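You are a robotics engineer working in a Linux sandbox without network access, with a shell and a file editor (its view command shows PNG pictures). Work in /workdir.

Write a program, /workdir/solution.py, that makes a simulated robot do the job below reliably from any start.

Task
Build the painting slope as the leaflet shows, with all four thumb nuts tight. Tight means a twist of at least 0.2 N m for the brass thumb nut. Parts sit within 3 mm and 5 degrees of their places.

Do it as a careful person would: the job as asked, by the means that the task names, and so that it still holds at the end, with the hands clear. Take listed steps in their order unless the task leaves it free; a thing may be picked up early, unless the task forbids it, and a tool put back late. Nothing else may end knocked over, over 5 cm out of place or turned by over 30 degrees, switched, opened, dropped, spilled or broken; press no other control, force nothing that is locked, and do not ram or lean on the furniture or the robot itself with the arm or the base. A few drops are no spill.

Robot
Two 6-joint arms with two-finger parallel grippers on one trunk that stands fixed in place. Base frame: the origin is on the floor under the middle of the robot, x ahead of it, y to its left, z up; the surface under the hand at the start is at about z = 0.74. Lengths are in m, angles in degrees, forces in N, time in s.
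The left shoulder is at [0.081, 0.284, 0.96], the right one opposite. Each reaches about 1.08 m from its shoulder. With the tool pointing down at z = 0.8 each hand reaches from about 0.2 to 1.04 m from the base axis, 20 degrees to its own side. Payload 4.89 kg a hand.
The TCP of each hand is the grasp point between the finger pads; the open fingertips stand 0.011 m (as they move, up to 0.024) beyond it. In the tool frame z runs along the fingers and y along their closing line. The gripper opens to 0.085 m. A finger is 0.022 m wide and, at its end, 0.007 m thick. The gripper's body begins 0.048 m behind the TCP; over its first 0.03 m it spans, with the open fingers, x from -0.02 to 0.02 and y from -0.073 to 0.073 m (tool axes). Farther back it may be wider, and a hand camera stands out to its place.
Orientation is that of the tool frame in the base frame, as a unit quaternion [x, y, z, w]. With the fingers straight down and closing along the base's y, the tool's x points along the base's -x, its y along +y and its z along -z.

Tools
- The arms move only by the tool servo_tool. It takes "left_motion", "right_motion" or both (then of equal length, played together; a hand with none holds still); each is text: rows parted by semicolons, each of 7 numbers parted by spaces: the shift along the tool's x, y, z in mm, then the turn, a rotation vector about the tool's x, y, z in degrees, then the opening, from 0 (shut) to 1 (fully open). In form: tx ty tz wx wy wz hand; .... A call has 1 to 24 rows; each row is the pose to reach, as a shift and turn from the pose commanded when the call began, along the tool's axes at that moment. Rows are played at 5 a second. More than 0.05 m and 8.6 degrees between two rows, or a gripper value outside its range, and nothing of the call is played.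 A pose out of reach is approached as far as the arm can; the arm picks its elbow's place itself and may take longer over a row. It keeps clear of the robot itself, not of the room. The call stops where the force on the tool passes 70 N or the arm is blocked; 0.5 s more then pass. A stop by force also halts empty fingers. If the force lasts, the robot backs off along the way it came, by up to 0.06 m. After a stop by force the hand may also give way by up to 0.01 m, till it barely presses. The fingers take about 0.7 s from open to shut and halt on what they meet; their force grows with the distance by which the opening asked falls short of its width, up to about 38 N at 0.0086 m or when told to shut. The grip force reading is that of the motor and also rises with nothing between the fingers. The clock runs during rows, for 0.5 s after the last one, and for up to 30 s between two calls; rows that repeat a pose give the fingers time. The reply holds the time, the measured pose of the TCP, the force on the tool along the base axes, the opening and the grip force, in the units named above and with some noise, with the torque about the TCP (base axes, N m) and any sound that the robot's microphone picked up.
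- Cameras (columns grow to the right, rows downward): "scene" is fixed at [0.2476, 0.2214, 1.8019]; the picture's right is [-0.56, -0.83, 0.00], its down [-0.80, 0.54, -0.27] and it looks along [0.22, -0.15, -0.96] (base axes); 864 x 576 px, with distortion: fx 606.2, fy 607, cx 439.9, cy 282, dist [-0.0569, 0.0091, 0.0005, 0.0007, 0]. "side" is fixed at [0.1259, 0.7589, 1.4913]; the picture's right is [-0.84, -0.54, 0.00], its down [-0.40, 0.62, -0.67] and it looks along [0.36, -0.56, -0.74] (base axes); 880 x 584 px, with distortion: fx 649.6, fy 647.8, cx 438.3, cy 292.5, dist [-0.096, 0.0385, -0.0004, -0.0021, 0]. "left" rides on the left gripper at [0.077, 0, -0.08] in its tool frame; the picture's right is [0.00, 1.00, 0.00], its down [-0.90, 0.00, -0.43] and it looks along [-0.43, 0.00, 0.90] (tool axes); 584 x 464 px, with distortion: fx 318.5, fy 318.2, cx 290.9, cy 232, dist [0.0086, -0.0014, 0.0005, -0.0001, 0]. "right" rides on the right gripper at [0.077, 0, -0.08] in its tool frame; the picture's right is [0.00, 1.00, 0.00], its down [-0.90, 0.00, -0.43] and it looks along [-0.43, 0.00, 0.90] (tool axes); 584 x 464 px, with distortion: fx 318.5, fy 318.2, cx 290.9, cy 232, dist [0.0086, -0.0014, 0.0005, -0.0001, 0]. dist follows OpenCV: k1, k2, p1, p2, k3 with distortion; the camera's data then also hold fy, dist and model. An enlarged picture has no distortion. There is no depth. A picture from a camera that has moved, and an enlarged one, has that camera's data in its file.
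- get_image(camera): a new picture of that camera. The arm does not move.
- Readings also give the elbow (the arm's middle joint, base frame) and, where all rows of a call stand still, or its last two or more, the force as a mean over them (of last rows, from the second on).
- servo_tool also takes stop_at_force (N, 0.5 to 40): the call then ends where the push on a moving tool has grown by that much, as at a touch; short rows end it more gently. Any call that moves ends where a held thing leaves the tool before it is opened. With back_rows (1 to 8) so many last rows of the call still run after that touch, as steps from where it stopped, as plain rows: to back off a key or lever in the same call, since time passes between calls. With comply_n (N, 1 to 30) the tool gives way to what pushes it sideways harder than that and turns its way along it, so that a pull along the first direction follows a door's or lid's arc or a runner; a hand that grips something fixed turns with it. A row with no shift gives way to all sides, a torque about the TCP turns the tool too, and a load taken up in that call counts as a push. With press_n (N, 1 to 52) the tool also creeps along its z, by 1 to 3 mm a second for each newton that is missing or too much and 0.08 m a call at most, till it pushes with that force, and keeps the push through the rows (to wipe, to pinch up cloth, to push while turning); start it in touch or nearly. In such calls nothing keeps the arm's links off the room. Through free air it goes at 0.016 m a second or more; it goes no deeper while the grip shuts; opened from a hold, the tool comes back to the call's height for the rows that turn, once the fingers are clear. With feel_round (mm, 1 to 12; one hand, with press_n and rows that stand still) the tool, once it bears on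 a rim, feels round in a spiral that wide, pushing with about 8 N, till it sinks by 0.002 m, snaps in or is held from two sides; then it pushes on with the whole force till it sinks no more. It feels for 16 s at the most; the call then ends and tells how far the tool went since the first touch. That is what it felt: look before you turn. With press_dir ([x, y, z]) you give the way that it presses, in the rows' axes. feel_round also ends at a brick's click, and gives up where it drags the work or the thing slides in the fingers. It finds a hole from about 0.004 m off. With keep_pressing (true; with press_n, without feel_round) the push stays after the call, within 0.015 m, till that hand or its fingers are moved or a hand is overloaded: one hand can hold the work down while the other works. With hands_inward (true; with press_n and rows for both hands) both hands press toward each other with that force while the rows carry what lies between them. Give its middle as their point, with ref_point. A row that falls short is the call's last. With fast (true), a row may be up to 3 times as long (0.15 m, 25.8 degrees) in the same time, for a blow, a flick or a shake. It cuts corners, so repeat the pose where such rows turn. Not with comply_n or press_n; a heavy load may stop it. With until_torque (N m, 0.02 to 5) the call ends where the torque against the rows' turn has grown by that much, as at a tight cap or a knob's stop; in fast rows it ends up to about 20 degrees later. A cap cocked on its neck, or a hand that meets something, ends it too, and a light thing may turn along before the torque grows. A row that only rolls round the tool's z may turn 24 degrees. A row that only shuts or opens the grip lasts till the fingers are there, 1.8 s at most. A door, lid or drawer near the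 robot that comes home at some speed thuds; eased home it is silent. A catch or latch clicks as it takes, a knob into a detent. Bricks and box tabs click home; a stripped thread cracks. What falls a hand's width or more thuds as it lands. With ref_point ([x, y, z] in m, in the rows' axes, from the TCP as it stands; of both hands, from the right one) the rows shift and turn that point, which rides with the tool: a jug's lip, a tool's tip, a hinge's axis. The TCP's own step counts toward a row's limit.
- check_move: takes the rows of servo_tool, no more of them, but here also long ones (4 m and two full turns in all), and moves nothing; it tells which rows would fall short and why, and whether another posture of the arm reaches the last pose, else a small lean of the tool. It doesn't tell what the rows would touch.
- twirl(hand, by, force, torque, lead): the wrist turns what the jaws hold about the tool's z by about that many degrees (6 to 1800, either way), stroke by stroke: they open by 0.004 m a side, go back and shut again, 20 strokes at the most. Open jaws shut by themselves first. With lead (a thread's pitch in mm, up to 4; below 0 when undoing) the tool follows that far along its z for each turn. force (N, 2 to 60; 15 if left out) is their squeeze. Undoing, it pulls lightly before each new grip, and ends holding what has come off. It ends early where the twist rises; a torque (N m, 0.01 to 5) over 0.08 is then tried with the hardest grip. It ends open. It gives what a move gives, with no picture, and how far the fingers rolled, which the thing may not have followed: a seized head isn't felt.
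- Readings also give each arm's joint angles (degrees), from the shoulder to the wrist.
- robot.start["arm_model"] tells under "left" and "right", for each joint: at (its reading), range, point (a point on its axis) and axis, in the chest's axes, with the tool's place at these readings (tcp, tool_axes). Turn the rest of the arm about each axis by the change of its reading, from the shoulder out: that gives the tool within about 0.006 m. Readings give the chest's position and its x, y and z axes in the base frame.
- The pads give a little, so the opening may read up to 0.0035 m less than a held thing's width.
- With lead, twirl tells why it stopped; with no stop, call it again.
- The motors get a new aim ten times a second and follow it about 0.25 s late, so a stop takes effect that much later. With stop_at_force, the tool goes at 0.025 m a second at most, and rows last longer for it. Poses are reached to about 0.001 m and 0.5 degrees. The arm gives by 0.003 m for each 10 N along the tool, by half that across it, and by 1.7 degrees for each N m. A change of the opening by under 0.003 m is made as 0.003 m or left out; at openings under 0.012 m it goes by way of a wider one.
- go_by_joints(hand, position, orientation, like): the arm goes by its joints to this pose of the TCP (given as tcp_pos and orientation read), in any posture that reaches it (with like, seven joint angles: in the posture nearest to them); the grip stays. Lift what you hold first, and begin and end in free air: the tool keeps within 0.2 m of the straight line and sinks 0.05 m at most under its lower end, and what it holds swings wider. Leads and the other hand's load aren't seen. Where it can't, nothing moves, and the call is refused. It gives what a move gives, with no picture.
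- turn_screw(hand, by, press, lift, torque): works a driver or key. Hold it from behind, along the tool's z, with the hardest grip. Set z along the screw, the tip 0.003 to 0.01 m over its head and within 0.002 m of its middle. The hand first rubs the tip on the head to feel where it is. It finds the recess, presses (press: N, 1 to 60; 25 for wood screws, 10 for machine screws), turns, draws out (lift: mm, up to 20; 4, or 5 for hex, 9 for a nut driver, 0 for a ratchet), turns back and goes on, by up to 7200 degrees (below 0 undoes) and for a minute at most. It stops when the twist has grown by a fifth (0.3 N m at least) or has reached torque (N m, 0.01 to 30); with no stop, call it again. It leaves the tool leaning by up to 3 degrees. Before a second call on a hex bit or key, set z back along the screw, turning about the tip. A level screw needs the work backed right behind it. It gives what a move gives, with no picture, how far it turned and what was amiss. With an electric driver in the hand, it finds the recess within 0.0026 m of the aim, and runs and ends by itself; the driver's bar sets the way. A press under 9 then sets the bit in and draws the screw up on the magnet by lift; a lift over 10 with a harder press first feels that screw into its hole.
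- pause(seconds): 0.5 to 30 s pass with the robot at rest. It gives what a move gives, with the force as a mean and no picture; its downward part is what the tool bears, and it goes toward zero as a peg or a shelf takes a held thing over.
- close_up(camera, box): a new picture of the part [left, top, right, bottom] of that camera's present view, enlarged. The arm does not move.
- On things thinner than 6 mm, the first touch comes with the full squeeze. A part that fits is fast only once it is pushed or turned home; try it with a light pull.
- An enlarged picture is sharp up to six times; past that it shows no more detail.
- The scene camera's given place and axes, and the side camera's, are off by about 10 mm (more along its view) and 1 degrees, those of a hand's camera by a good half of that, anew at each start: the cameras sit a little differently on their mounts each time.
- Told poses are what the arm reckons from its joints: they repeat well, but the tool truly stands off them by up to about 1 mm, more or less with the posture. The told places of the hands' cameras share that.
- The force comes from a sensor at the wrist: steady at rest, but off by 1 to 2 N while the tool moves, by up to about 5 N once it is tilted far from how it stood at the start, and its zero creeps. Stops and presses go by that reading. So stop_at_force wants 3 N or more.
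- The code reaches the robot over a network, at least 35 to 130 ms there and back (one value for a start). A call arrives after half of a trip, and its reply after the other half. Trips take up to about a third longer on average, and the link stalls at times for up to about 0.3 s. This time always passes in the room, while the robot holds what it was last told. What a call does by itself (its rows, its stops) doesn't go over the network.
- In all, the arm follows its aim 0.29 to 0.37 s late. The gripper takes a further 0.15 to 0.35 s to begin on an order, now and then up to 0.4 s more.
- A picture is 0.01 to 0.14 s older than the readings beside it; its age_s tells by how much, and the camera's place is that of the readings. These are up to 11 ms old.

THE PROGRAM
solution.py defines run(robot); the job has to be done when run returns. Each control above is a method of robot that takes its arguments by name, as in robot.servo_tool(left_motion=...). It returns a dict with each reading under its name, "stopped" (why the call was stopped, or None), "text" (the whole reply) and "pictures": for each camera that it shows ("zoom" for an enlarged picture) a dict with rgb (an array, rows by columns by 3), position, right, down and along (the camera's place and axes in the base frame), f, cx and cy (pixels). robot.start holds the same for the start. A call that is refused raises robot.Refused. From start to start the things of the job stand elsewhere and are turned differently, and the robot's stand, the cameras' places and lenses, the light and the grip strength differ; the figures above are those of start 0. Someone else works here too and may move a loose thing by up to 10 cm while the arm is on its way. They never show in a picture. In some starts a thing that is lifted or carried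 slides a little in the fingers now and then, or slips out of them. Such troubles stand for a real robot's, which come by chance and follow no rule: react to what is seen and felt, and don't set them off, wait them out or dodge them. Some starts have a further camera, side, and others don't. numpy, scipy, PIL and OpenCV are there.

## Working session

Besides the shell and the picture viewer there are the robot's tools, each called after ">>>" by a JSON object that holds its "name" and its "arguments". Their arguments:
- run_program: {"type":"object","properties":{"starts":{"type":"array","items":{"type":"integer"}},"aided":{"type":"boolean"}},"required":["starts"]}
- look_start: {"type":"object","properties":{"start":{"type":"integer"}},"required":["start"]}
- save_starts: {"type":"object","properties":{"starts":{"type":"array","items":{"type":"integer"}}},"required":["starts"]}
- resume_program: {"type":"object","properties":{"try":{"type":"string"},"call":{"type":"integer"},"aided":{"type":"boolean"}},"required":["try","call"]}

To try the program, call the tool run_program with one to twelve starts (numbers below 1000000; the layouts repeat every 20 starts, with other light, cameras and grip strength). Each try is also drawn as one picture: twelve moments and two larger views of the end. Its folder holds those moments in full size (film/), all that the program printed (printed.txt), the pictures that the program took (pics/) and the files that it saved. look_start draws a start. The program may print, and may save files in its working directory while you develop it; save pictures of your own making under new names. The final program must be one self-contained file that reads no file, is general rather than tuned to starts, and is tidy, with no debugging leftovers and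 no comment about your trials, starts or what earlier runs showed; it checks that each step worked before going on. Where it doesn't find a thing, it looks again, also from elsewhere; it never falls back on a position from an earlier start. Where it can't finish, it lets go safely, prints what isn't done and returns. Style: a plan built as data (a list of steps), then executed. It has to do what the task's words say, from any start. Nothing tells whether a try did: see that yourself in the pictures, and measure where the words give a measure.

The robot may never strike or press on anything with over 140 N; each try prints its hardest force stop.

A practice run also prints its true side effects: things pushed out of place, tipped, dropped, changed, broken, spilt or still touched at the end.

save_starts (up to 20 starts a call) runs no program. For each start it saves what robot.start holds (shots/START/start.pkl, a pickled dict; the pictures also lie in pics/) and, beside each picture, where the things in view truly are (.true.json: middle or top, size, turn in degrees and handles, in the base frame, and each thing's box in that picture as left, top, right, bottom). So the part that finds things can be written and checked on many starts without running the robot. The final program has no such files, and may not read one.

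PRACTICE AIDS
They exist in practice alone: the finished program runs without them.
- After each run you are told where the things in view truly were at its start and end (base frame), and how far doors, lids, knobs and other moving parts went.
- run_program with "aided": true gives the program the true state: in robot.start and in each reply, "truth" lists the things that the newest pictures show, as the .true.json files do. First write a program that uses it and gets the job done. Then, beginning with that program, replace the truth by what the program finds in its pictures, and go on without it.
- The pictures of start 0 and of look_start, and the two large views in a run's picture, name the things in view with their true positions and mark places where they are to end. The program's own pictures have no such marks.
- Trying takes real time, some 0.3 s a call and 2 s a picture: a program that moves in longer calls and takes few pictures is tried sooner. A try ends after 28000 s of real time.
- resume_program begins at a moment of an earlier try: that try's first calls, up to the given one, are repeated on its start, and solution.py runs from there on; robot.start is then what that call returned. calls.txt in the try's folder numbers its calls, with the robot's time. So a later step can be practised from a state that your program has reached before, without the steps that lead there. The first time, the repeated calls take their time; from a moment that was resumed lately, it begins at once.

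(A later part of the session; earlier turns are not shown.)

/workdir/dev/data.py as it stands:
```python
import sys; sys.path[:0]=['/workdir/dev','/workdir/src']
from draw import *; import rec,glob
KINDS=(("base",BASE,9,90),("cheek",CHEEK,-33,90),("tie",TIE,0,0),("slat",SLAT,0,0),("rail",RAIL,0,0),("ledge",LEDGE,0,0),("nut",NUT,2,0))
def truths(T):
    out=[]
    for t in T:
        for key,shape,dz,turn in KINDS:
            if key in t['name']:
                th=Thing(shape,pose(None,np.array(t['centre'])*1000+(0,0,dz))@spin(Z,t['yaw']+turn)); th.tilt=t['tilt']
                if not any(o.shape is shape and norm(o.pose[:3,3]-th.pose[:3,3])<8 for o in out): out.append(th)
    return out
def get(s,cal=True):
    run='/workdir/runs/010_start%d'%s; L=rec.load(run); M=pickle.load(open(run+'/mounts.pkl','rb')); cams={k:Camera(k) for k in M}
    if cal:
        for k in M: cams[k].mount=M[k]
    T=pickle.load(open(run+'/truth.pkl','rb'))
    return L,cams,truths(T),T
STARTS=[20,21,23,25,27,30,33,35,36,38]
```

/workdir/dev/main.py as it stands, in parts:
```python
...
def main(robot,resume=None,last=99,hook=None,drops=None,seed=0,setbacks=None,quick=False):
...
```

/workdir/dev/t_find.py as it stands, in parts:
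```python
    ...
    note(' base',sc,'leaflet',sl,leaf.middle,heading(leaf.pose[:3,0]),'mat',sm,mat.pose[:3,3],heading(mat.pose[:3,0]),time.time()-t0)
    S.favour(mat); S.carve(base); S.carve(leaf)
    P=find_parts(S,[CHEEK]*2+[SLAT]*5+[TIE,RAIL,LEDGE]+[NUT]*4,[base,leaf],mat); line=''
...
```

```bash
            self.lay_down(hand)
        raise Setback(f"no {step.shape.name} could be taken the right way")

    # ------------------------------------------------------------ changing the hold

    def hand_over(self, giver, step):
        """Passes a long part that was taken from its side to the other hand, which takes its top."""
        taker, given, options = self.other(giver), inv(giver.load.pose), []
        for hold in holds(step.shape):
            room = abs(hold.tool[0, 3] - given[0, 3])
            ending = (hold.final and room > 47 and 55 < angle(hold.tool[:3, 2], given[:3, 2]) < 115
                      and self.best_seat(taker, step, inv(hold.tool)))
            for turn, height in itertools.product(range(0, 360, 20), (840, 880, 920)) if ending else ():
                upright = inv(frame(X, -(hold.tool[:3, 2] + given[:3, 2]) * (0, 1, 1)))
                part = shift(*self.scene.mat.pose[:2, 3] - (50, 0), height) @ spin(Z, turn) @ upright
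                tools = {giver: part @ given, taker: part @ hold.tool}
                if (all(hand.reaches(tool, 10) and hand.reaches(tool @ shift(z=-80), 10) and tool[1, 2] * hand.sign < -0.4
                        for hand, tool in tools.items()) and self.passable(giver, tools[giver])
                        and self.scene.clear([gripper(tools[taker], 40)], 15)):
                    options.append((hold.cost + ending[0] + sum(abs(yaw_of(tool)) for tool in tools.values())
                                    + height + 10 * max(75 - room, 0), tools[giver], hold))
        if not options:
            return False
        _, tool, hold = min(options, key=lambda option: option[0])
        self.travel(giver, tool)
        self.measure_load(giver, giver.look())
        fingers, part = self.movers(giver, giver.pose)
        self.take(Grasp(0, taker, hold, hold.width + 14), part, [], [fingers, part])
        giver.grip(giver.gap + 16)
        giver.load = None
        giver.fly(giver.aim @ shift(z=-80))
        self.park(giver)
        self.measure_load(taker, taker.look())
        return True

    def lay_down(self, hand):
        """Puts the load on a free place of the mat, as nearly upright as the hold allows."""
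        shape, scene = hand.load.shape, self.scene
        held = max((hand.load.pose @ turn for turn in symmetries(shape)), key=lambda held: -held[2, 2])
        if shape is NUT:
            held = held @ spin(Z, heading(inv(held)[:3, 2]) + 90)
        back = -inv(held)[:3, 2]
        roll = np.degrees(np.arctan2(back[1], back[2]))
        options = []
        for swing, turn in itertools.product((50, 35), range(0, 360, 45)):
            lying = spin(Z, turn) @ spin(X, np.sign(roll) * max(abs(roll) - swing, 0))
            low = min(Thing(shape, lying).surface[:, 2].min(), gripper(lying @ inv(held), hand.gap + 8).surface[:, 2].min())
            drop = Thing(shape, lying).surface[:, 2].min() - low
            for x, y in itertools.product(range(-150, 151, 15), range(-360, 361, 15)):
                part = shift(*apply(scene.mat.pose, (x, y, 0))[:2], TABLE + 10.5 - low) @ lying
                tool = part @ inv(held)
                cost = abs(yaw_of(tool)) + norm(part[:2, 3] - (500, 50)) / 2 + 40 * drop + 2 * (50 - swing)
                options.append((cost, part, tool))
        options.sort(key=lambda option: option[0])
        for margin, (_, part, tool) in itertools.product((25, 12), options):
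            movers = Thing(shape, part), gripper(tool, hand.gap + 12)
            if (hand.reaches(tool, 10) and (ground(scene.mat, movers[0].surface, -12) > TABLE).all()
                    and scene.clear(movers[:1], margin) and scene.clear(movers[1:], margin / 2)
                    and not any(scene.cluttered(mover, 10) for mover in movers)):
                self.travel(hand, shift(z=25) @ tool)
                if hand.go(tool, stop_at_force=4):
                    hand.fly(shift(z=1.5) @ hand.aim)
                self.release(hand)
                scene.loose.append(Thing(shape, shift(z=TABLE + 9 - movers[0].surface[:, 2].min()) @ part))
                note("laid", scene.loose[-1].middle, roll, tilt(tool))  # build: drop
                return
        raise Setback(f"there is no free place for the {shape.name}")

    # ------------------------------------------------------------ setting in

    def line_up(self, hand, seat, height, spread):
        """Measures load and work in one picture; returns the twist from above the seat to the load."""
        view, work = hand.look(), self.scene.work
        self.measure_load(hand, view)
        carried = Thing(hand.load.shape, hand.pose @ hand.load.pose)
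        found = fit(work.shape, work.pose, [view], spread, [carried, *self.scene.things(work)])
        note("work", found.score, found.marks, to_twist(inv(work.pose) @ found.pose))  # build: drop
        if found.score < 0.45:
            raise Setback("the base is no longer where it was seen")
        work.pose = found.pose
        off = to_twist(inv(work.pose @ seat @ shift(z=height)) @ carried.pose)
        note("off", off)  # build: drop
        return off

    def set_in(self, hand, step):
        """Lines the load up over its seat and lowers it till it bears; lifts it again if it is not in."""
        def tool(height):
            return self.scene.work.pose @ seat @ shift(z=height) @ inv(hand.load.pose)

        seat = step.seat @ self.best_seat(hand, step, hand.load.pose)[1]
        hover = step.entry + 4
        self.travel(hand, tool(hover + 20))
        self.line_up(hand, seat, hover + 20, (3, 3, 1.5, 0.3, 0.3, 0.7))
        for attempt in range(3):
            for again in range(3):
                hand.feel(*[tool(hover + 4) @ spin(X + Y + Z, 1)] * bool(again), tool(hover))
                off = self.line_up(hand, seat, hover, (1, 1, 0.5, 0.1, 0.1, 0.3))
                if norm(off[:2]) < 0.7 and (step.shape is NUT or abs(off[5]) < 0.25) and norm(off[3:5]) < 2:
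                    break
            if step.shape is NUT:
                stopped = hand.go(tool(5), step=5, stop_at_force=4)
            else:
                stopped = hand.go(tool(step.let_go or -1), step=5, stop_at_force=8)
            left = self.scene.misfit(step, hand.pose @ hand.load.pose)[2]
            note("down", bool(stopped), self.scene.misfit(step, hand.pose @ hand.load.pose), hand.force)  # build: drop
            if hand.gap < 4:
                raise Setback(f"the {step.shape.name} has slipped out")
            if left < self.engaged(step):
                return
            hand.fly(hand.aim @ shift(z=left - hover))
        raise Setback(f"the {step.shape.name} does not go in")

    @staticmethod
    def engaged(step):
        """Below this height over its seat a part is guided by its counterpart."""
        return {TIE: 9, NUT: 9.5}.get(step.shape, step.entry - 2.2)

    def tighten(self, hand, step):
        """Turns the nut down its stud till the twist has risen; returns whether it did."""
        for _ in range(6):
            if not hand.load:
                held = inv(next(final_holds(NUT)).tool)
                ending = self.best_seat(hand, step, held)
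                if not ending:
                    raise Setback(f"the {hand.side} hand does not reach the nut")
                tool = self.scene.seat(step) @ ending[1] @ shift(z=1.5) @ inv(held)
                hand.opening = 38 / FULL_GAP
                if apart(hand.aim, tool)[0] > 20:
                    self.travel(hand, tool @ shift(z=-30))
                    hand.feel(tool)
                else:
                    hand.fly(tool)
            reply = hand.read(self.robot.twirl(hand=hand.side, by=1800, force=20, torque=NUT_TORQUE, lead=1))
            hand.lose_aim()
            hand.load = None
            note("twirl", reply["stopped"], to_twist(inv(self.scene.seat(step)) @ hand.pose @ DOWN), hand.gap)  # build: drop
            if reply["stopped"]:
                break
        self.release(hand)
        reason = reply["stopped"] or ""
        return "rose to the torque" in reason or any(float(twist) >= TIGHT_ENOUGH
                                                     for twist in re.findall(r"about ([\d.]+) N m", reason))

    def measure_seated(self, hand, step):
        """The part at the step's seat as it truly stands, or None if it is not there."""
        scene, work = self.scene, self.scene.work
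        expected = Thing(step.shape, scene.seat(step))
        views = self.look_closely(hand, expected)
        scene.loose = [thing for thing in scene.loose if not scene.at_seat(step, thing)]
        work.pose = fit(work.shape, work.pose, views, (2, 2, 1, 0.3, 0.3, 0.7), [expected, *scene.things(work)]).pose
        found = scene.fit_seated(step, views)
        note("seated", found.score, found.marks, scene.misfit(step, found.pose))  # build: drop
        return Thing(step.shape, found.pose) if found.score > 0.55 else None

    def press_home(self, hand, step, part):
        """Pushes a part that hangs on its pegs, studs or slots down with the shut fingertips."""
        lean = self.scene.misfit(step, part.pose)[4]
        place = NOTCH_X if step.shape is CHEEK else -50 * np.sign(lean) * (abs(lean) > 0.5)
        top = cheek_height(place) + 8 if step.shape is CHEEK else step.shape.corners[:, 2].max()
        tools = [self.scene.seat(step) @ shift(place, 0, top + fingertip(0) - 1) @ spin(Z, flip) @ DOWN for flip in (0, 180)]
        tool = min(tools, key=lambda tool: abs(yaw_of(tool)))
        hand.opening = 0.0
        self.travel(hand, tool @ shift(z=-step.entry - 15))
        hand.go(tool, step=5, stop_at_force=12)
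        hand.fly(hand.aim @ shift(z=-30))

    def finish(self, hand, step):
        """Makes the part at the step's seat fast and checks it there; returns whether it is right."""
        if step.shape is NUT:
            if not self.tighten(hand, step):
                return False
        elif hand.load:
            self.release(hand)
        part = self.measure_seated(hand, step)
        if part and step.shape is not NUT and self.scene.at_seat(step, part) and not self.scene.is_home(step, part):
            self.press_home(hand, step, part)
            part = self.measure_seated(hand, step)
        if part and self.scene.is_home(step, part):
            self.scene.set_done([*self.scene.done, step])
            return True
        self.scene.loose += [part] if part else []
        return False

    def do(self, step):
        if any(self.scene.at_seat(step, thing) for thing in self.scene.loose):
            held = inv(next(final_holds(step.shape)).tool)
            hand = min(self.hands, key=lambda hand: (self.best_seat(hand, step, held) or [np.inf])[0])
            self.use(hand)
            if self.finish(hand, step):
                return
            if step.shape is NUT:
                raise Setback("the nut on the stud does not get tight")
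        hand = self.fetch(step)
        self.set_in(hand, step)
        if not self.finish(hand, step):
            raise Setback("the part is not right in its place")

    # ------------------------------------------------------------ setbacks

    def free_hands(self):
        """Lays down what a hand still holds and lifts both hands clear."""
        for hand in self.hands:
            hand.rest()
            if hand.gap < 4 or self.other(hand).load:
                hand.load = None
        for hand in sorted(self.hands, key=lambda hand: bool(hand.load)):
            if hand.load:
                hand.go(shift(z=30) @ hand.aim, stop_at_force=6)
                self.use(hand)
                self.lay_down(hand)
            elif hand.pose[2, 3] < 950:
                self.release(hand, 60)


MOST_SETBACKS = 7                # in a row


def build(builder):
    """Does the steps in their order; after a setback it looks over the table and goes on from there."""
    setbacks, lost = 0, not builder.calibrated
    while steps := builder.scene.to_do():
        checkpoint(builder, steps[0], lost)  # build: drop
        try:
            if lost:
                builder.free_hands()
                builder.survey()
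                lost = False
                continue
            builder.do(steps[0])
            print(f"{steps[0].name}: in place")
            setbacks = 0
        except (Setback, builder.robot.Refused) as setback:
            print(f"{steps[0].name}: {setback}")
            setbacks, lost = setbacks + 1, True
            if setbacks > MOST_SETBACKS:
                break
    return steps


def run(robot):
    builder = Builder(robot)
    undone = build(builder)
    for hand in builder.hands:
        builder.park(hand)
    print("Not done: " + ", ".join(step.name for step in undone) if undone else "The painting slope is built.")
def checkpoint(*a): pass  # build: drop
EOF
python - <<'EOF'
def sub(f,a,b):
    s=open(f).read(); assert s.count(a)==1,(f,a,s.count(a)); open(f,'w').write(s.replace(a,b))
sub('/workdir/src/a_geometry.py',"import itertools\n","import itertools\nimport re\n")
sub('/workdir/src/c_hand.py','''    def grip(self, gap):''','''    def feel(self, *targets):
        """A slow move that should be free, but ends at a light touch; tilting upsets the force reading."""
        tilting = max(angle(self.aim[:3, 2], target[:3, 2]) for target in targets)
        self.fly(*targets, stop_at_force=4 + 0.08 * tilting)

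    def grip(self, gap):''')
sub('/workdir/src/e_plan.py','''    def at_seat(self, step, thing):''','''    def in_the_way(self, thing, step):
        """Whether a loose thing lies where the step's part and the fingers have to pass."""
        part = [self.seat(step) @ shift(z=rise) for rise in range(0, 90, 8)]
        hold = next(final_holds(step.shape))
        movers = [Thing(step.shape, place) for place in part] + [gripper(part[1] @ hold.tool, hold.width + 8)]
        return any(distance(mover, thing) < 1.5 for mover in movers)

    def aloft(self, thing):
        return thing.surface[:, 2].max() > TABLE + 27 and distance(thing, self.work) < 3

    def buried(self, thing):
        """Whether another loose thing lies on this one."""
        lifted, lowered = (Thing(thing.shape, shift(z=rise) @ thing.pose) for rise in (5, -5))
        return any(distance(lifted, other) < min(distance(lowered, other) - 3, 0)
                   for other in self.loose if other is not thing)

    def at_seat(self, step, thing):''')
EOF
cat > dev/main.py <<'EOF'
# dev driver: checkpoints between steps, resume, deliberate drops
import sys,os,pickle,json,traceback,io,time,shutil,re
os.environ['OMP_NUM_THREADS']=os.environ['OPENBLAS_NUM_THREADS']='1'
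sys.path[:0]=['/workdir/dev','/workdir/src']
import f_build as B
import numpy as np
from rec import Rec
import cv2; cv2.setNumThreads(1)
SH={k:getattr(B,k) for k in('BASE','CHEEK','TIE','SLAT','RAIL','LEDGE','NUT','MAT','LEAFLET')}
SH.update({s.name+'#':s for s in B.PLAN}); ID={id(v):k for k,v in SH.items()}
class Pk(pickle.Pickler):
    def persistent_id(s,o):
        if isinstance(o,Rec): return 'robot'
        return ID.get(id(o))
def loadck(f,robot=None):
    class U(pickle.Unpickler):
        def persistent_load(s,p): return robot if p=='robot' else SH[p]
    return U(open(f,'rb')).load()
class Stop(BaseException): pass
def dropper(prob,seed):
    """opens the fingers somewhere on the way to the seat, once a step, with the chance prob(step index)"""
    rng=np.random.default_rng(seed); seen=set(); set_in=B.Builder.set_in; travel=B.Builder.travel; armed=[0]
    def s_in(b,hand,step):
        k=B.PLAN.index(step); armed[0]=k not in seen and rng.random()<prob(k); seen.add(k); return set_in(b,hand,step)
    def trav(b,hand,target,more=()):
        if armed[0] and hand.load:
            armed[0]=0; poses=[hand.aim]
            for t in (*b.route(hand,target,more),target): poses+=B.between(poses[-1],t,10,4)
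            n=rng.integers(2,len(poses)+1); hand.play(poses[1:n],stop_at_force=6)
            print('DROP',hand.load.shape.name,'%d/%d'%(n,len(poses)),(hand.pose@hand.load.pose)[:3,3],'call',b.robot.n)
            hand.grip(hand.gap+10); hand.play([hand.aim]*2); hand.grip(0); raise B.Setback('dropped')
        return travel(b,hand,target,more)
    B.Builder.set_in=s_in; B.Builder.travel=trav
def main(robot,resume=None,last=99,hook=None,drops=None,seed=0,setbacks=None,quick=False):
    real=sys.stdout; sys.stdout=open('out.txt','w',buffering=1)
    robot=Rec(robot); t0=time.time(); start=int(re.findall(r'start(\d+)',os.getcwd())[-1])
    if drops: dropper(drops,[seed,start])
    if setbacks: B.MOST_SETBACKS=setbacks
    if resume:
        b,lost,n0=loadck('/workdir/runs/'+resume,robot); robot.n=n0
    else: b=B.Builder(robot)
    def checkpoint(b,step,lost):
        k=B.PLAN.index(step)
        Pk(open('ck%d.pkl'%robot.n,'wb')).dump((b,lost,robot.n))
        print('==',k,step.name,'call',robot.n,'lost' if lost else '','real %.0f cpu %.0f'%(time.time()-t0,time.process_time())); robot.name=step.name
        if k>last: raise Stop
        if hook: hook(b,step,lost)
    B.checkpoint=checkpoint
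    try:
        undone=B.build(b); print('UNDONE',[s.name for s in undone][:1])
        for h in b.hands: b.park(h)
    except Stop: pass
    except Exception: traceback.print_exc(file=sys.stdout)
    sys.stdout.flush(); sys.stdout=real
EOF
cat > dev/sumr.py <<'EOF'
# summary of runs: sumr.py 013
import sys,glob,re
for d in sorted(glob.glob('/workdir/runs/%s*'%sys.argv[1]),key=lambda d:int(d.split('start')[-1])):
    try: L=open(d+'/out.txt').read().split('\n')
    except OSError: continue
    out=[]; call=0
    for l in L:
        if l.startswith('=='): call=re.findall(r'call (\d+)',l)[0]; last=l
        elif re.match(r'(cheek \d|tie bar|slat \d|thin rail|thick ledge|thumb nut \d): ',l):
            n,m=l.split(': ',1)
            if m=='in place': out.append('+')
            else: out.append('[%s@%s %s]'%(n.replace('thumb ',''),call,re.sub(r'stopped in row.*?: |; the commanded.*|the ','',m)))
        elif l.startswith(('UNDONE','Traceback')) or 'Error' in l: out.append(l)
        elif l.startswith('laid'): out.append('L')
    print(d.split('/')[-1],''.join(out),'|',last[3:])
EOF
cd dev; time python t_find.py 20 21 23 25 27 30 33 35 36 38 2>&1 | grep -v "^ cal" | cut -c1-200
```

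```text
start 20 [([0.828, 0.024, 0.873], -87.0)]
Traceback (most recent call last):
  File "/workdir/dev/t_find.py", line 12, in <module>
    t0=time.time(); S=Survey(V,int(os.environ.get("SEED",0)))
                      ~~~~~~^^^^^^^^^^^^^^^^^^^^^^^^^^^^^^^^^
  File "/workdir/src/d_find.py", line 85, in __init__
    tops = [top_view(view, known) for view in views]
            ~~~~~~~~^^^^^^^^^^^^^
  File "/workdir/src/d_find.py", line 52, in top_view
    edge = -slope.sum(axis=-1) / (abs(slope).sum(axis=-1) + 0.06 ** 2) * (1 - known_edges(view, known))
                                                                              ~~~~~~~~~~~^^^^^^^^^^^^^
  File "/workdir/src/d_find.py", line 33, in known_edges
    for thing in things:
                 ^^^^^^
TypeError: 'int' object is not iterable
real	0m4.861s
user	0m6.490s
sys	0m0.537s
```

```bash
cd /workdir/dev; sed -i 's/S=Survey(V,int(os.environ.get("SEED",0)))/S=Survey(V,(),int(os.environ.get("SEED",0)))/; s/    S.favour(mat); S.carve(base)/    S=Survey(V,[mat,base,leaf],int(os.environ.get("SEED",0))); S.favour(mat); S.carve(base)/' t_find.py; export OMP_NUM_THREADS=1 OPENBLAS_NUM_THREADS=1; (python t_find.py 20 21 23 25 27 > /tmp/a.txt 2>&1 & python t_find.py 30 33 35 36 38 > /tmp/b.txt 2>&1; wait); cat /tmp/a.txt /tmp/b.txt | grep -v "^ cal" | cut -c1-200
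```

```text
start 20 [([0.828, 0.024, 0.873], -87.0)]
 base 0.59 leaflet 0.69 [828.95  24.14 876.99] 3.4 mat 0.75 [510.69 110.92 748.04] 0.1 3.66
  14 16.3s  !thic/thic(2,87/0) thin/thin(1,24/27)
start 21 []
 base 0.52 leaflet 0.64 [978.48  94.97 876.5 ] -2.34 mat 0.78 [623.31 114.72 747.99] 1.0 3.6
  14 17.9s  slat/slat(2,30/32) !nut/nut(3,6/49)
start 23 [([0.859, 0.092, 0.873], -87.0)]
 base 0.57 leaflet 0.67 [861.27  92.89 876.42] 2.56 mat 0.75 [511.31   9.53 746.49] 0.02 3.94
  14 16.3s  !thin/thin(2,10/0)
start 25 []
 base 0.56 leaflet 0.78 [935.23   1.32 874.07] -4.7 mat 0.8 [613.   109.35 747.77] 0.05 3.47
  14 13.4s  slat/slat(2,12/14)
start 27 []
 base 0.63 leaflet 0.66 [980.13  18.77 874.95] 0.09 mat 0.72 [611.75  11.66 748.13] 0.02 3.5
  14 17.4s  nut/nut(3,15/17)
start 30 []
 base 0.6 leaflet 0.85 [972.04   4.15 876.56] -4.93 mat 0.79 [660.96 110.16 747.73] -0.02 3.86
  14 14.0s 
start 33 []
 base 0.63 leaflet 0.76 [945.12 -45.69 866.81] 0.05 mat 0.77 [560.99 -39.79 747.34] 0.01 3.6
  14 13.4s  !nut/nut(1,13/19)
start 35 [([0.895, 0.065, 0.873], -90.0)]
 base 0.57 leaflet 0.71 [895.83  65.23 876.79] 0.1 mat 0.8 [566.98  62.77 747.7 ] 0.39 3.43
  14 15.5s  tie /tie (1,94/90)
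start 36 []
 base 0.6 leaflet 0.61 [982.65 155.35 877.24] 0.2 mat 0.71 [612.17 160.31 747.74] 0.09 3.48
  14 16.6s  slat/slat(1,9/13)
start 38 [([0.925, -0.061, 0.873], -90.0)]
 base 0.59 leaflet 0.77 [926.54 -62.21 877.15] 0.0 mat 0.75 [611.4  -40.59 746.87] 0.03 3.43
  14 16.3s  !nut/nut(1,15/26) !nut/nut(8,90/90)
```

```bash
cd /workdir; cat > solution.py <<'EOF'
import sys
sys.path[:0]=['/workdir/dev','/workdir/src']
from main import main
def run(robot): main(robot,last=9,drops=lambda k:0.35,seed=1,setbacks=4)
EOF
: > /tmp/mem.log
```

```text
(no output)
```

>>> {"name": "run_program", "arguments": {"starts": [0,1,2,7,15,16], "aided": true}}

```text
start 0: the program ran to its end; ended at 1698 s after 774 calls; force stops 0; side effects: none; picture: runs/013_start0/film.png
truly, at the start (base frame, m): slope base middle [0.565, 0.105, 0.758], turned -90.0 degrees; sloping cheek middle [0.55, -0.07, 0.793], turned -90.0 degrees; sloping cheek middle [0.55, -0.125, 0.793], turned -90.0 degrees; notched tie bar middle [0.55, -0.175, 0.761], turned 0.0 degrees; beech slat middle [0.54, 0.268, 0.753], turned 0.0 degrees; beech slat middle [0.54, 0.317, 0.753], turned 0.0 degrees; beech slat middle [0.54, 0.366, 0.753], turned 0.0 degrees; beech slat middle [0.54, 0.415, 0.753], turned 0.0 degrees; beech slat middle [0.461, 0.486, 0.753], turned 171.0 degrees; thick ledge middle [0.415, 0.105, 0.761], turned -90.0 degrees; thin rail middle [0.322, 0.246, 0.751], turned -92.0 degrees; brass thumb nut middle [0.4, -0.23, 0.756], turned 90.0 degrees; brass thumb nut middle [0.348, -0.138, 0.756], turned -74.0 degrees; brass thumb nut middle [0.53, -0.23, 0.756], turned 90.0 degrees; brass thumb nut middle [0.661, -0.214, 0.756], turned -143.0 degrees;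 blue painting shirt middle [0.545, 0.65, 0.77], its own corners (two of the hem, then the upper outer ends) [[0.622, 0.629, 0.742], [0.556, 0.679, 0.744], [0.557, 0.736, 0.741], [0.6, 0.561, 0.741]], the middle of its top edge [0.446, 0.675, 0.749], 18% lying open
truly, at the end (base frame, m): slope base middle [0.565, 0.105, 0.758], turned -90.0 degrees; sloping cheek middle [0.565, 0.015, 0.8], turned -90.0 degrees; sloping cheek middle [0.565, 0.195, 0.8], turned -90.0 degrees; notched tie bar middle [0.578, 0.105, 0.789], turned 90.0 degrees; beech slat middle [0.511, 0.105, 0.791], turned -90.0 degrees; beech slat middle [0.537, 0.105, 0.798], turned -90.0 degrees; beech slat middle [0.564, 0.105, 0.805], turned -90.0 degrees; beech slat middle [0.59, 0.104, 0.812], turned -90.0 degrees; beech slat middle [0.616, 0.104, 0.819], turned 90.0 degrees; thick ledge middle [0.483, 0.104, 0.795], turned -90.0 degrees; thin rail middle [0.647, 0.104, 0.825], turned -90.0 degrees; brass thumb nut middle [0.4, -0.23, 0.756], turned 90.0 degrees; brass thumb nut middle [0.348, -0.138, 0.756], turned -74.0 degrees; brass thumb nut middle [0.53, -0.23, 0.756], turned 90.0 degrees; brass thumb nut middle [0.661, -0.214, 0.756], turned -143.0 degrees; grey drawing board middle [0.51, 0.11, 0.748], turned -90.0 degrees

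start 1: the program ran to its end; ended at 1372 s after 619 calls; force stops 0; side effects: none; picture: runs/013_start1/film.png
truly, at the start (base frame, m): slope base middle [0.706, 0.096, 0.758], turned 18.0 degrees; sloping cheek middle [0.664, -0.065, 0.793], turned -89.0 degrees; sloping cheek middle [0.665, -0.12, 0.793], turned -89.0 degrees; notched tie bar middle [0.666, -0.17, 0.761], turned 1.0 degrees; beech slat middle [0.649, 0.272, 0.753], turned 1.0 degrees; beech slat middle [0.648, 0.321, 0.753], turned 1.0 degrees; beech slat middle [0.475, 0.314, 0.753], turned -83.0 degrees; beech slat middle [0.646, 0.419, 0.753], turned 1.0 degrees; beech slat middle [0.59, 0.502, 0.749], turned 1.0 degrees; thick ledge middle [0.526, 0.107, 0.761], turned -89.0 degrees; thin rail middle [0.473, 0.03, 0.755], turned -87.0 degrees; brass thumb nut middle [0.517, -0.228, 0.756], turned 91.0 degrees; brass thumb nut middle [0.446, -0.258, 0.752], turned -112.0 degrees; brass thumb nut middle [0.618, -0.231, 0.756], turned 105.0 degrees; brass thumb nut middle [0.737, -0.251, 0.756], turned 45.0 degrees; grey drawing board middle [0.621, 0.114, 0.748], turned -89.0 degrees
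truly, at the end (base frame, m): slope base middle [0.706, 0.096, 0.758], turned 18.0 degrees; sloping cheek middle [0.62, 0.068, 0.8], turned -162.0 degrees; sloping cheek middle [0.791, 0.125, 0.8], turned -162.0 degrees; notched tie bar middle [0.709, 0.084, 0.789], turned 18.0 degrees; beech slat middle [0.705, 0.098, 0.805], turned 18.0 degrees; beech slat middle [0.713, 0.073, 0.812], turned 18.0 degrees; beech slat middle [0.697, 0.123, 0.798], turned 18.0 degrees; beech slat middle [0.721, 0.048, 0.819], turned 18.0 degrees; beech slat middle [0.689, 0.148, 0.791], turned 18.0 degrees; thick ledge middle [0.68, 0.175, 0.795], turned 18.0 degrees; thin rail middle [0.731, 0.019, 0.825], turned -162.0 degrees; brass thumb nut middle [0.517, -0.228, 0.756], turned 91.0 degrees; brass thumb nut middle [0.445, -0.258, 0.752], turned -113.0 degrees; brass thumb nut middle [0.618, -0.231, 0.756], turned 105.0 degrees; brass thumb nut middle [0.737, -0.251, 0.756], turned 45.0 degrees; grey drawing board middle [0.621, 0.114, 0.748], turned -89.0 degrees

start 2: the program ran to its end; ended at 1538 s after 692 calls; force stops 0; side effects: none; picture: runs/013_start2/film.png
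truly, at the start (base frame, m): slope base middle [0.665, -0.045, 0.758], turned -90.0 degrees; sloping cheek middle [0.65, -0.22, 0.793], turned -90.0 degrees; sloping cheek middle [0.65, -0.275, 0.793], turned -90.0 degrees; notched tie bar middle [0.65, -0.325, 0.761], turned 0.0 degrees; beech slat middle [0.64, 0.118, 0.753], turned 0.0 degrees; beech slat middle [0.64, 0.167, 0.753], turned 0.0 degrees; beech slat middle [0.518, 0.215, 0.753], turned 174.0 degrees; beech slat middle [0.64, 0.265, 0.753], turned 0.0 degrees; beech slat middle [0.64, 0.314, 0.753], turned 0.0 degrees; thick ledge middle [0.515, -0.045, 0.761], turned -90.0 degrees; thin rail middle [0.462, -0.045, 0.755], turned -90.0 degrees; brass thumb nut middle [0.5, -0.38, 0.756], turned 90.0 degrees; brass thumb nut middle [0.443, -0.349, 0.756], turned 51.0 degrees; brass thumb nut middle [0.621, -0.372, 0.756], turned -103.0 degrees; brass thumb nut middle [0.597, -0.43, 0.749], turned -93.0 degrees; clear pane middle [0.689, -0.695, 0.777], turned -90.0 degrees
truly, at the end (base frame, m): slope base middle [0.665, -0.045, 0.758], turned -90.0 degrees; sloping cheek middle [0.665, -0.135, 0.8], turned -90.0 degrees; sloping cheek middle [0.665, 0.045, 0.8], turned -90.0 degrees; notched tie bar middle [0.679, -0.045, 0.789], turned 90.0 degrees; beech slat middle [0.637, -0.045, 0.798], turned -90.0 degrees; beech slat middle [0.663, -0.045, 0.805], turned -90.0 degrees; beech slat middle [0.716, -0.045, 0.819], turned 90.0 degrees; beech slat middle [0.69, -0.045, 0.812], turned -90.0 degrees; beech slat middle [0.611, -0.046, 0.791], turned -90.0 degrees; thick ledge middle [0.583, -0.046, 0.795], turned -90.0 degrees; thin rail middle [0.747, -0.045, 0.825], turned -90.0 degrees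; brass thumb nut middle [0.5, -0.38, 0.756], turned 90.0 degrees; brass thumb nut middle [0.443, -0.349, 0.756], turned 51.0 degrees; brass thumb nut middle [0.621, -0.372, 0.756], turned -103.0 degrees; brass thumb nut middle [0.597, -0.43, 0.749], turned -93.0 degrees; grey drawing board middle [0.61, -0.04, 0.748], turned -90.0 degrees

start 7: the program ran to its end; ended at 1436 s after 668 calls; force stops 0; side effects: none; picture: runs/013_start7/film.png
truly, at the start (base frame, m): slope base middle [0.752, -0.018, 0.757], turned 93.0 degrees; sloping cheek middle [0.65, -0.17, 0.793], turned -90.0 degrees; sloping cheek middle [0.65, -0.225, 0.793], turned -90.0 degrees; notched tie bar middle [0.65, -0.275, 0.761], turned 0.0 degrees; beech slat middle [0.64, 0.168, 0.753], turned 0.0 degrees; beech slat middle [0.64, 0.217, 0.753], turned 0.0 degrees; beech slat middle [0.64, 0.266, 0.753], turned 0.0 degrees; beech slat middle [0.64, 0.315, 0.753], turned 0.0 degrees; beech slat middle [0.64, 0.364, 0.753], turned 0.0 degrees; thick ledge middle [0.512, 0.022, 0.761], turned 84.0 degrees; thin rail middle [0.462, 0.005, 0.755], turned -90.0 degrees; brass thumb nut middle [0.5, -0.33, 0.756], turned 90.0 degrees; brass thumb nut middle [0.743, -0.329, 0.756], turned 27.0 degrees; brass thumb nut middle [0.605, -0.368, 0.756], turned 0.0 degrees; brass thumb nut middle [0.795, -0.317, 0.749], turned 89.0 degrees; grey drawing board middle [0.61, 0.01, 0.748], turned -90.0 degrees
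truly, at the end (base frame, m): slope base middle [0.752, -0.018, 0.757], turned 93.0 degrees; sloping cheek middle [0.758, -0.108, 0.799], turned -87.0 degrees; sloping cheek middle [0.747, 0.072, 0.799], turned -87.0 degrees; notched tie bar middle [0.766, -0.017, 0.787], turned 93.0 degrees; beech slat middle [0.698, -0.021, 0.791], turned -87.0 degrees; beech slat middle [0.724, -0.02, 0.797], turned -87.0 degrees; beech slat middle [0.751, -0.018, 0.804], turned -87.0 degrees; beech slat middle [0.777, -0.016, 0.811], turned -87.0 degrees; beech slat middle [0.804, -0.015, 0.817], turned -87.0 degrees; thick ledge middle [0.671, -0.022, 0.795], turned -86.0 degrees; thin rail middle [0.834, -0.013, 0.823], turned -87.0 degrees; brass thumb nut middle [0.5, -0.33, 0.756], turned 90.0 degrees; brass thumb nut middle [0.743, -0.329, 0.756], turned 27.0 degrees; brass thumb nut middle [0.605, -0.368, 0.756], turned 0.0 degrees; brass thumb nut middle [0.795, -0.317, 0.749], turned 89.0 degrees; grey drawing board middle [0.61, 0.01, 0.748], turned -90.0 degrees

start 15: the program ran to its end; ended at 290 s after 113 calls; force stops 0; side effects: sl cheek1 is still touched; picture: runs/013_start15/film.png
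truly, at the start (base frame, m): slope base middle [0.621, 0.057, 0.758], turned -90.0 degrees; sloping cheek middle [0.607, -0.118, 0.793], turned -90.0 degrees; sloping cheek middle [0.607, -0.173, 0.793], turned -90.0 degrees; notched tie bar middle [0.372, -0.331, 0.745], turned 95.0 degrees; beech slat middle [0.595, 0.22, 0.753], turned 0.0 degrees; beech slat middle [0.594, 0.269, 0.753], turned 0.0 degrees; beech slat middle [0.594, 0.318, 0.753], turned 0.0 degrees; beech slat middle [0.594, 0.367, 0.753], turned 0.0 degrees; beech slat middle [0.594, 0.416, 0.753], turned 0.0 degrees; thick ledge middle [0.471, 0.056, 0.761], turned -90.0 degrees; thin rail middle [0.418, 0.056, 0.755], turned -90.0 degrees; brass thumb nut middle [0.458, -0.279, 0.756], turned 90.0 degrees; brass thumb nut middle [0.522, -0.253, 0.756], turned 136.0 degrees; brass thumb nut middle [0.588, -0.278, 0.756], turned 90.0 degrees; brass thumb nut middle [0.63, -0.212, 0.756], turned -163.0 degrees; grey drawing board middle [0.566, 0.062, 0.748], turned -90.0 degrees
truly, at the end (base frame, m): slope base middle [0.621, 0.057, 0.758], turned -90.0 degrees; sloping cheek middle [0.62, 0.147, 0.8], turned -90.0 degrees; sloping cheek middle [0.331, -0.701, 1.023], turned -90.0 degrees; notched tie bar middle [0.372, -0.331, 0.745], turned 95.0 degrees; beech slat middle [0.595, 0.22, 0.753], turned 0.0 degrees; beech slat middle [0.594, 0.269, 0.753], turned 0.0 degrees; beech slat middle [0.594, 0.318, 0.753], turned 0.0 degrees; beech slat middle [0.594, 0.367, 0.753], turned 0.0 degrees; beech slat middle [0.594, 0.416, 0.753], turned 0.0 degrees; thick ledge middle [0.471, 0.056, 0.761], turned -90.0 degrees; thin rail middle [0.418, 0.056, 0.755], turned -90.0 degrees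; brass thumb nut middle [0.458, -0.279, 0.756], turned 90.0 degrees; brass thumb nut middle [0.522, -0.253, 0.756], turned 136.0 degrees; brass thumb nut middle [0.588, -0.278, 0.756], turned 90.0 degrees; brass thumb nut middle [0.63, -0.212, 0.756], turned -163.0 degrees; clear pane middle [0.555, -0.595, 0.777], turned -90.0 degrees

start 16: the program ran to its end; ended at 1275 s after 596 calls; force stops 0; side effects: none; picture: runs/013_start16/film.png
truly, at the start (base frame, m): slope base middle [0.749, 0.138, 0.757], turned -82.0 degrees; sloping cheek middle [0.65, -0.02, 0.793], turned -90.0 degrees; sloping cheek middle [0.65, -0.075, 0.793], turned -90.0 degrees; notched tie bar middle [0.591, -0.105, 0.761], turned -178.0 degrees; beech slat middle [0.64, 0.318, 0.753], turned 0.0 degrees; beech slat middle [0.64, 0.367, 0.753], turned 0.0 degrees; beech slat middle [0.64, 0.416, 0.753], turned 0.0 degrees; beech slat middle [0.64, 0.465, 0.753], turned 0.0 degrees; beech slat middle [0.66, 0.545, 0.752], turned -167.0 degrees; thick ledge middle [0.515, 0.155, 0.761], turned -90.0 degrees; thin rail middle [0.462, 0.155, 0.755], turned -90.0 degrees; brass thumb nut middle [0.5, -0.18, 0.756], turned 90.0 degrees; brass thumb nut middle [0.683, -0.197, 0.756], turned -119.0 degrees; brass thumb nut middle [0.62, -0.161, 0.756], turned 99.0 degrees; brass thumb nut middle [0.784, -0.203, 0.756], turned 132.0 degrees; grey drawing board middle [0.61, 0.16, 0.748], turned -90.0 degrees
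truly, at the end (base frame, m): slope base middle [0.749, 0.138, 0.757], turned -82.0 degrees; sloping cheek middle [0.737, 0.227, 0.799], turned -82.0 degrees; sloping cheek middle [0.763, 0.049, 0.799], turned -82.0 degrees; notched tie bar middle [0.763, 0.14, 0.787], turned 98.0 degrees; beech slat middle [0.696, 0.131, 0.791], turned -82.0 degrees; beech slat middle [0.749, 0.137, 0.804], turned -82.0 degrees; beech slat middle [0.801, 0.146, 0.817], turned -82.0 degrees; beech slat middle [0.775, 0.142, 0.811], turned -82.0 degrees; beech slat middle [0.723, 0.134, 0.798], turned 98.0 degrees; thick ledge middle [0.669, 0.127, 0.795], turned -81.0 degrees; thin rail middle [0.831, 0.15, 0.823], turned -82.0 degrees; brass thumb nut middle [0.5, -0.18, 0.756], turned 90.0 degrees; brass thumb nut middle [0.683, -0.197, 0.756], turned -119.0 degrees; brass thumb nut middle [0.62, -0.161, 0.756], turned 99.0 degrees; brass thumb nut middle [0.784, -0.203, 0.756], turned 132.0 degrees; grey drawing board middle [0.61, 0.16, 0.748], turned -90.0 degrees
```

```bash
cd /workdir; tr -d '\0' < /tmp/mem.log | sort -k3 -n | tail -1; python dev/sumr.py 013
```

```text
Mem:            3984        2418        1364          13         426        1565
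013_start0 [cheek 1@54 cheek does not go in]L[cheek 1@125 cheek does not go in]L++[tie bar@250 dropped]+[slat 1@346 dropped]+++++[thin rail@529 right arm was stopped: out of reach][thin rail@575 dropped]L[slat 1@629 left camera cannot get near slat][slat 1@683 left camera cannot get near slat]+++ | 10 thumb nut 1 call 774  real 1474 cpu 238
013_start1 [cheek 1@54 dropped]++[tie bar@174 dropped]++[slat 2@292 dropped]+++L+[thin rail@458 thin rail is no longer where it was seen][thin rail@504 dropped]++ | 10 thumb nut 1 call 619  real 1216 cpu 177
013_start2 +++[slat 1@142 dropped]L+[slat 2@241 dropped]L[tie bar@297 fingers have no room round tie bar]++[slat 3@389 dropped]++[slat 5@494 dropped]L[slat 5@548 slat is not where it was seen]+++ | 10 thumb nut 1 call 692  real 1319 cpu 189
013_start7 +++[slat 1@124 dropped]+[slat 2@204 dropped]++[slat 4@309 slat is no longer where it was seen][slat 4@353 dropped]+[slat 5@433 dropped][slat 5@487 slat is not where it was seen]L[slat 5@528 slat is not where it was seen]+++ | 10 thumb nut 1 call 668  real 1186 cpu 180
013_start15 +[cheek 2@82 right arm was stopped: force on tool changed by as much as was asked][cheek 2@96 right arm was stopped: force on tool changed by as much as was asked][cheek 2@100 right arm was stopped: force on tool changed by as much as was asked][cheek 2@104 right arm was stopped: force on tool changed by as much as was asked][cheek 2@108 right arm was stopped: force on tool changed by as much as was asked]UNDONE ['cheek 2'] | 1 cheek 2 call 108 lost real 234 cpu 40
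013_start16 [cheek 1@52 dropped]++[tie bar@154 dropped]++[slat 2@290 dropped][slat 2@341 slat did not come up]+[slat 3@418 dropped]+++++ | 10 thumb nut 1 call 596  real 1116 cpu 138
```

```bash
cd /workdir; sed -n '/== 1 cheek 2/,$p' runs/013_start15/out.txt | head -14 | cut -c1-170; sed -n '88,104p' runs/013_start15/calls.log | cut -c1-170; echo; grep -v "loose\|stays" runs/013_start0/out.txt | sed -n '2,45p' | cut -c1-150
```

```text
== 1 cheek 2 call 82  real 175 cpu 31
inspected right cheek 0.8 [ 607.44 -172.52  793.03] [ 0.1  -0.12  0.18] 0.14
grasp right 396.37 True 26 [20.    0.   33.49  0.    0.    0.  ] 0.29 0.14
again 0.85 0.88 [-0.05 -0.02  0.09  0.01  0.04  0.03]
gap 14.1 14 [-0.54  0.45  0.9 ]
held 0.51 0.48 [ 1.37  0.77 -3.93 -0.66 -7.68  0.25] 14.1
cheek 2: the right arm was stopped: stopped in row 9 (right hand): the force on the tool changed by as much as was asked; the commanded pose now lies on the row's line, a
== 1 cheek 2 call 96 lost real 201 cpu 32
cheek 2: the right arm was stopped: stopped in row 9 (right hand): the force on the tool changed by as much as was asked; the commanded pose now lies on the row's line, a
== 1 cheek 2 call 100 lost real 216 cpu 36
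cheek 2: the right arm was stopped: stopped in row 5 (right hand): the force on the tool changed by as much as was asked; the commanded pose now lies on the row's line, a
== 1 cheek 2 call 104 lost real 224 cpu 38
cheek 2: the right arm was stopped: stopped in row 5 (right hand): the force on the tool changed by as much as was asked; the commanded pose now lies on the row's line, a
== 1 cheek 2 call 108 lost real 234 cpu 40
88 184s(1.6) servo_tool ['right'] {} p[628.0, -173.1, 887.8] F[-0.1, 0.7, 0.2] T[-0.1, 0.0, 0.0] g26.1 
89 186s(1.4) servo_tool ['right'] {'stop_at_force': np.float64(4.0)} p[628.2, -173.2, 828.0] F[0.1, 0.8, 1.2] T[-0.11, -0.01, -0.01] g26.1 
90 187s(0.8) get_image [] {'camera': 'right'} 
91 188s(0.8) servo_tool ['right'] {'stop_at_force': np.float64(4.0061557713940825)} p[628.1, -173.1, 815.8] F[0.4, 0.2, 1.0] T[-0.03, 0.05, 0.0] g26.1 
92 189s(1.5) servo_tool ['right'] {'stop_at_force': 5} p[628.0, -173.8, 793.3] F[-0.6, 0.5, 0.7] T[-0.08, -0.08, 0.0] g26.1 
93 191s(1.5) servo_tool ['right'] {} p[628.0, -173.8, 793.5] F[-0.6, 0.4, 1.0] T[-0.06, -0.1, 0.0] g14.1 
94 193s(2.2) servo_tool ['right'] {'stop_at_force': 4.5} p[627.6, -173.8, 818.6] F[0.6, 0.0, 0.6] T[0.03, 0.12, 0.02] g14.1 
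95 194s(0.9) get_image [] {'camera': 'right'} 
96 201s(6.6) servo_tool ['right'] {'stop_at_force': np.float64(4.614441393633941)} p[645.2, -33.7, 839.6] F[0.0, 1.0, 1.1] T[-0.11, -0.03, 0.02] g14.1 STOP stopped in row
97 203s(1.8) pause [] {'seconds': 0.5} 
98 204s(1.1) pause [] {'seconds': 0.5} 
99 206s(1.7) servo_tool ['right'] {'stop_at_force': 6} p[644.7, -34.0, 869.5] F[0.2, -0.3, -0.7] T[0.03, 0.02, -0.01] g14.1 
100 216s(6.8) servo_tool ['right'] {'stop_at_force': np.float64(4.00542366268675)} p[532.2, -149.6, 824.0] F[-0.3, 0.2, 0.6] T[-0.03, -0.09, 0.01] g14.1 STOP stopped in r
101 217s(1.0) pause [] {'seconds': 0.5} 
102 218s(0.6) pause [] {'seconds': 0.5} 
103 219s(1.3) servo_tool ['right'] {'stop_at_force': 6} p[531.3, -149.6, 854.0] F[-0.4, -0.1, -1.2] T[0.03, -0.06, -0.02] g14.1 
104 224s(2.8) servo_tool ['right'] {'stop_at_force': np.float64(4.0038964774566885)} p[531.8, -149.1, 823.6] F[-0.2, -0.1, 1.1] T[0.02, -0.08, 0.02] g14.1 STOP stopped in

calibrated 12 0.95 [ 2.43 -4.86 13.29 -0.44 -0.08 -0.22] [565.13 104.82 767.    -0.05   0.01  -0.01]
calibrated 12 0.92 [-4.46  0.22 -1.82 -0.3  -0.32  0.88] [565.43 105.74 766.01   0.    -0.02   0.03]
== 0 cheek 1 call 54  real 127 cpu 28
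inspected left cheek 0.79 [549.66 -70.13 793.4 ] [-0.77 -0.78  1.55] 0.03
grasp left 383.68 True 26 [20.    0.   33.49  0.    0.    0.  ] -0.02 0.03
again 0.84 0.86 [ 0.06  0.   -0.08 -0.04  0.03 -0.  ]
gap 14.1 14 [ 0.18 -0.19  0.89]
held 0.78 0.88 [-0.01 -0.3  -0.12  0.1   0.13  0.07] 14.1
held 0.76 0.82 [-0.21 -0.1  -0.41 -0.15  0.5  -0.01] 14.1
work 1.0 1.0 [ 0.33 -0.71  0.06  0.02 -0.01 -0.04]
off [-1.07  0.55 -0.27 -0.16  0.31  0.05]
held 0.75 0.8 [ 0.    0.14 -0.23  0.19  0.08  0.02] 14.1
work 1.0 1.0 [ 0.28 -0.09  0.09 -0.   -0.01 -0.  ]
off [-0.8   0.24 -0.    0.02  0.42  0.06]
held 0.78 0.8 [-0.01  0.05 -0.01  0.08  0.03  0.02] 14.1
work 1.0 1.0 [ 0.14  0.08  0.05  0.   -0.    0.  ]
off [-0.43  0.05 -0.2  -0.04 -0.12  0.19]
down True [ 0.21  0.1  10.99  0.01  0.14  0.12] [ 0.1 -0.7  0.5]
held 0.77 0.81 [-0.14 -0.03  0.28 -0.02  0.63 -0.03] 14.1
work 1.0 1.0 [-0.04  0.14 -0.    0.    0.    0.  ]
off [-0.11 -0.04  0.18 -0.01  0.8   0.14]
down True [-1.32 -0.51 10.61 -0.01  0.31 -0.25] [-0.7 -0.2  0.9]
held 0.75 0.8 [-0.07  0.05  0.06  0.1   0.24  0.  ] 14.1
work 1.0 1.0 [ 0.07 -0.24  0.01 -0.   -0.   -0.01]
off [ 0.71 -0.05  0.23  0.24 -0.11 -0.23]
held 0.76 0.82 [ 0.01  0.03  0.02  0.04 -0.02  0.01] 14.1
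work 1.0 1.0 [ 0.21  0.31  0.09  0.   -0.01 -0.01]
off [ 0.18  0.18 -0.52 -0.16  0.14  0.15]
down True [ 0.84  0.16 10.9   0.14  0.2   0.12] [ 0.9 -0.3  1.5]
cheek 1: the cheek does not go in
== 0 cheek 1 call 85 lost real 184 cpu 30
laid [361.18   6.19 792.97] 0.36 1.56
== 0 cheek 1 call 125  real 265 cpu 52
inspected left cheek 0.78 [ 549.91 -125.29  792.87] [-0.47 -0.94  0.88] 0.08
grasp left 395.62 True 26 [20.    0.   33.49  0.    0.    0.  ] 0.0 0.08
again 0.82 0.83 [ 0.04  0.    0.03 -0.12  0.   -0.02]
gap 14.1 14 [ 0.44 -0.01  0.68]
held 0.76 0.87 [ 0.06 -0.28 -0.16  0.03  0.39 -0.1 ] 14.1
held 0.74 0.82 [-0.2   0.02 -0.26  0.08  0.45  0.07] 14.1
work 1.0 1.0 [ 0.58 -0.88  0.13 -0.01 -0.01 -0.03]
off [-0.18  0.58 -0.91 -0.09  0.39  0.08]
held 0.75 0.84 [ 0.01  0.   -0.18  0.01  0.04  0.  ] 14.1
work 1.0 1.0 [ 0.08  0.36  0.05  0.   -0.   -0.01]
off [ 0.48  0.24 -0.78  0.07 -0.21  0.09]
```

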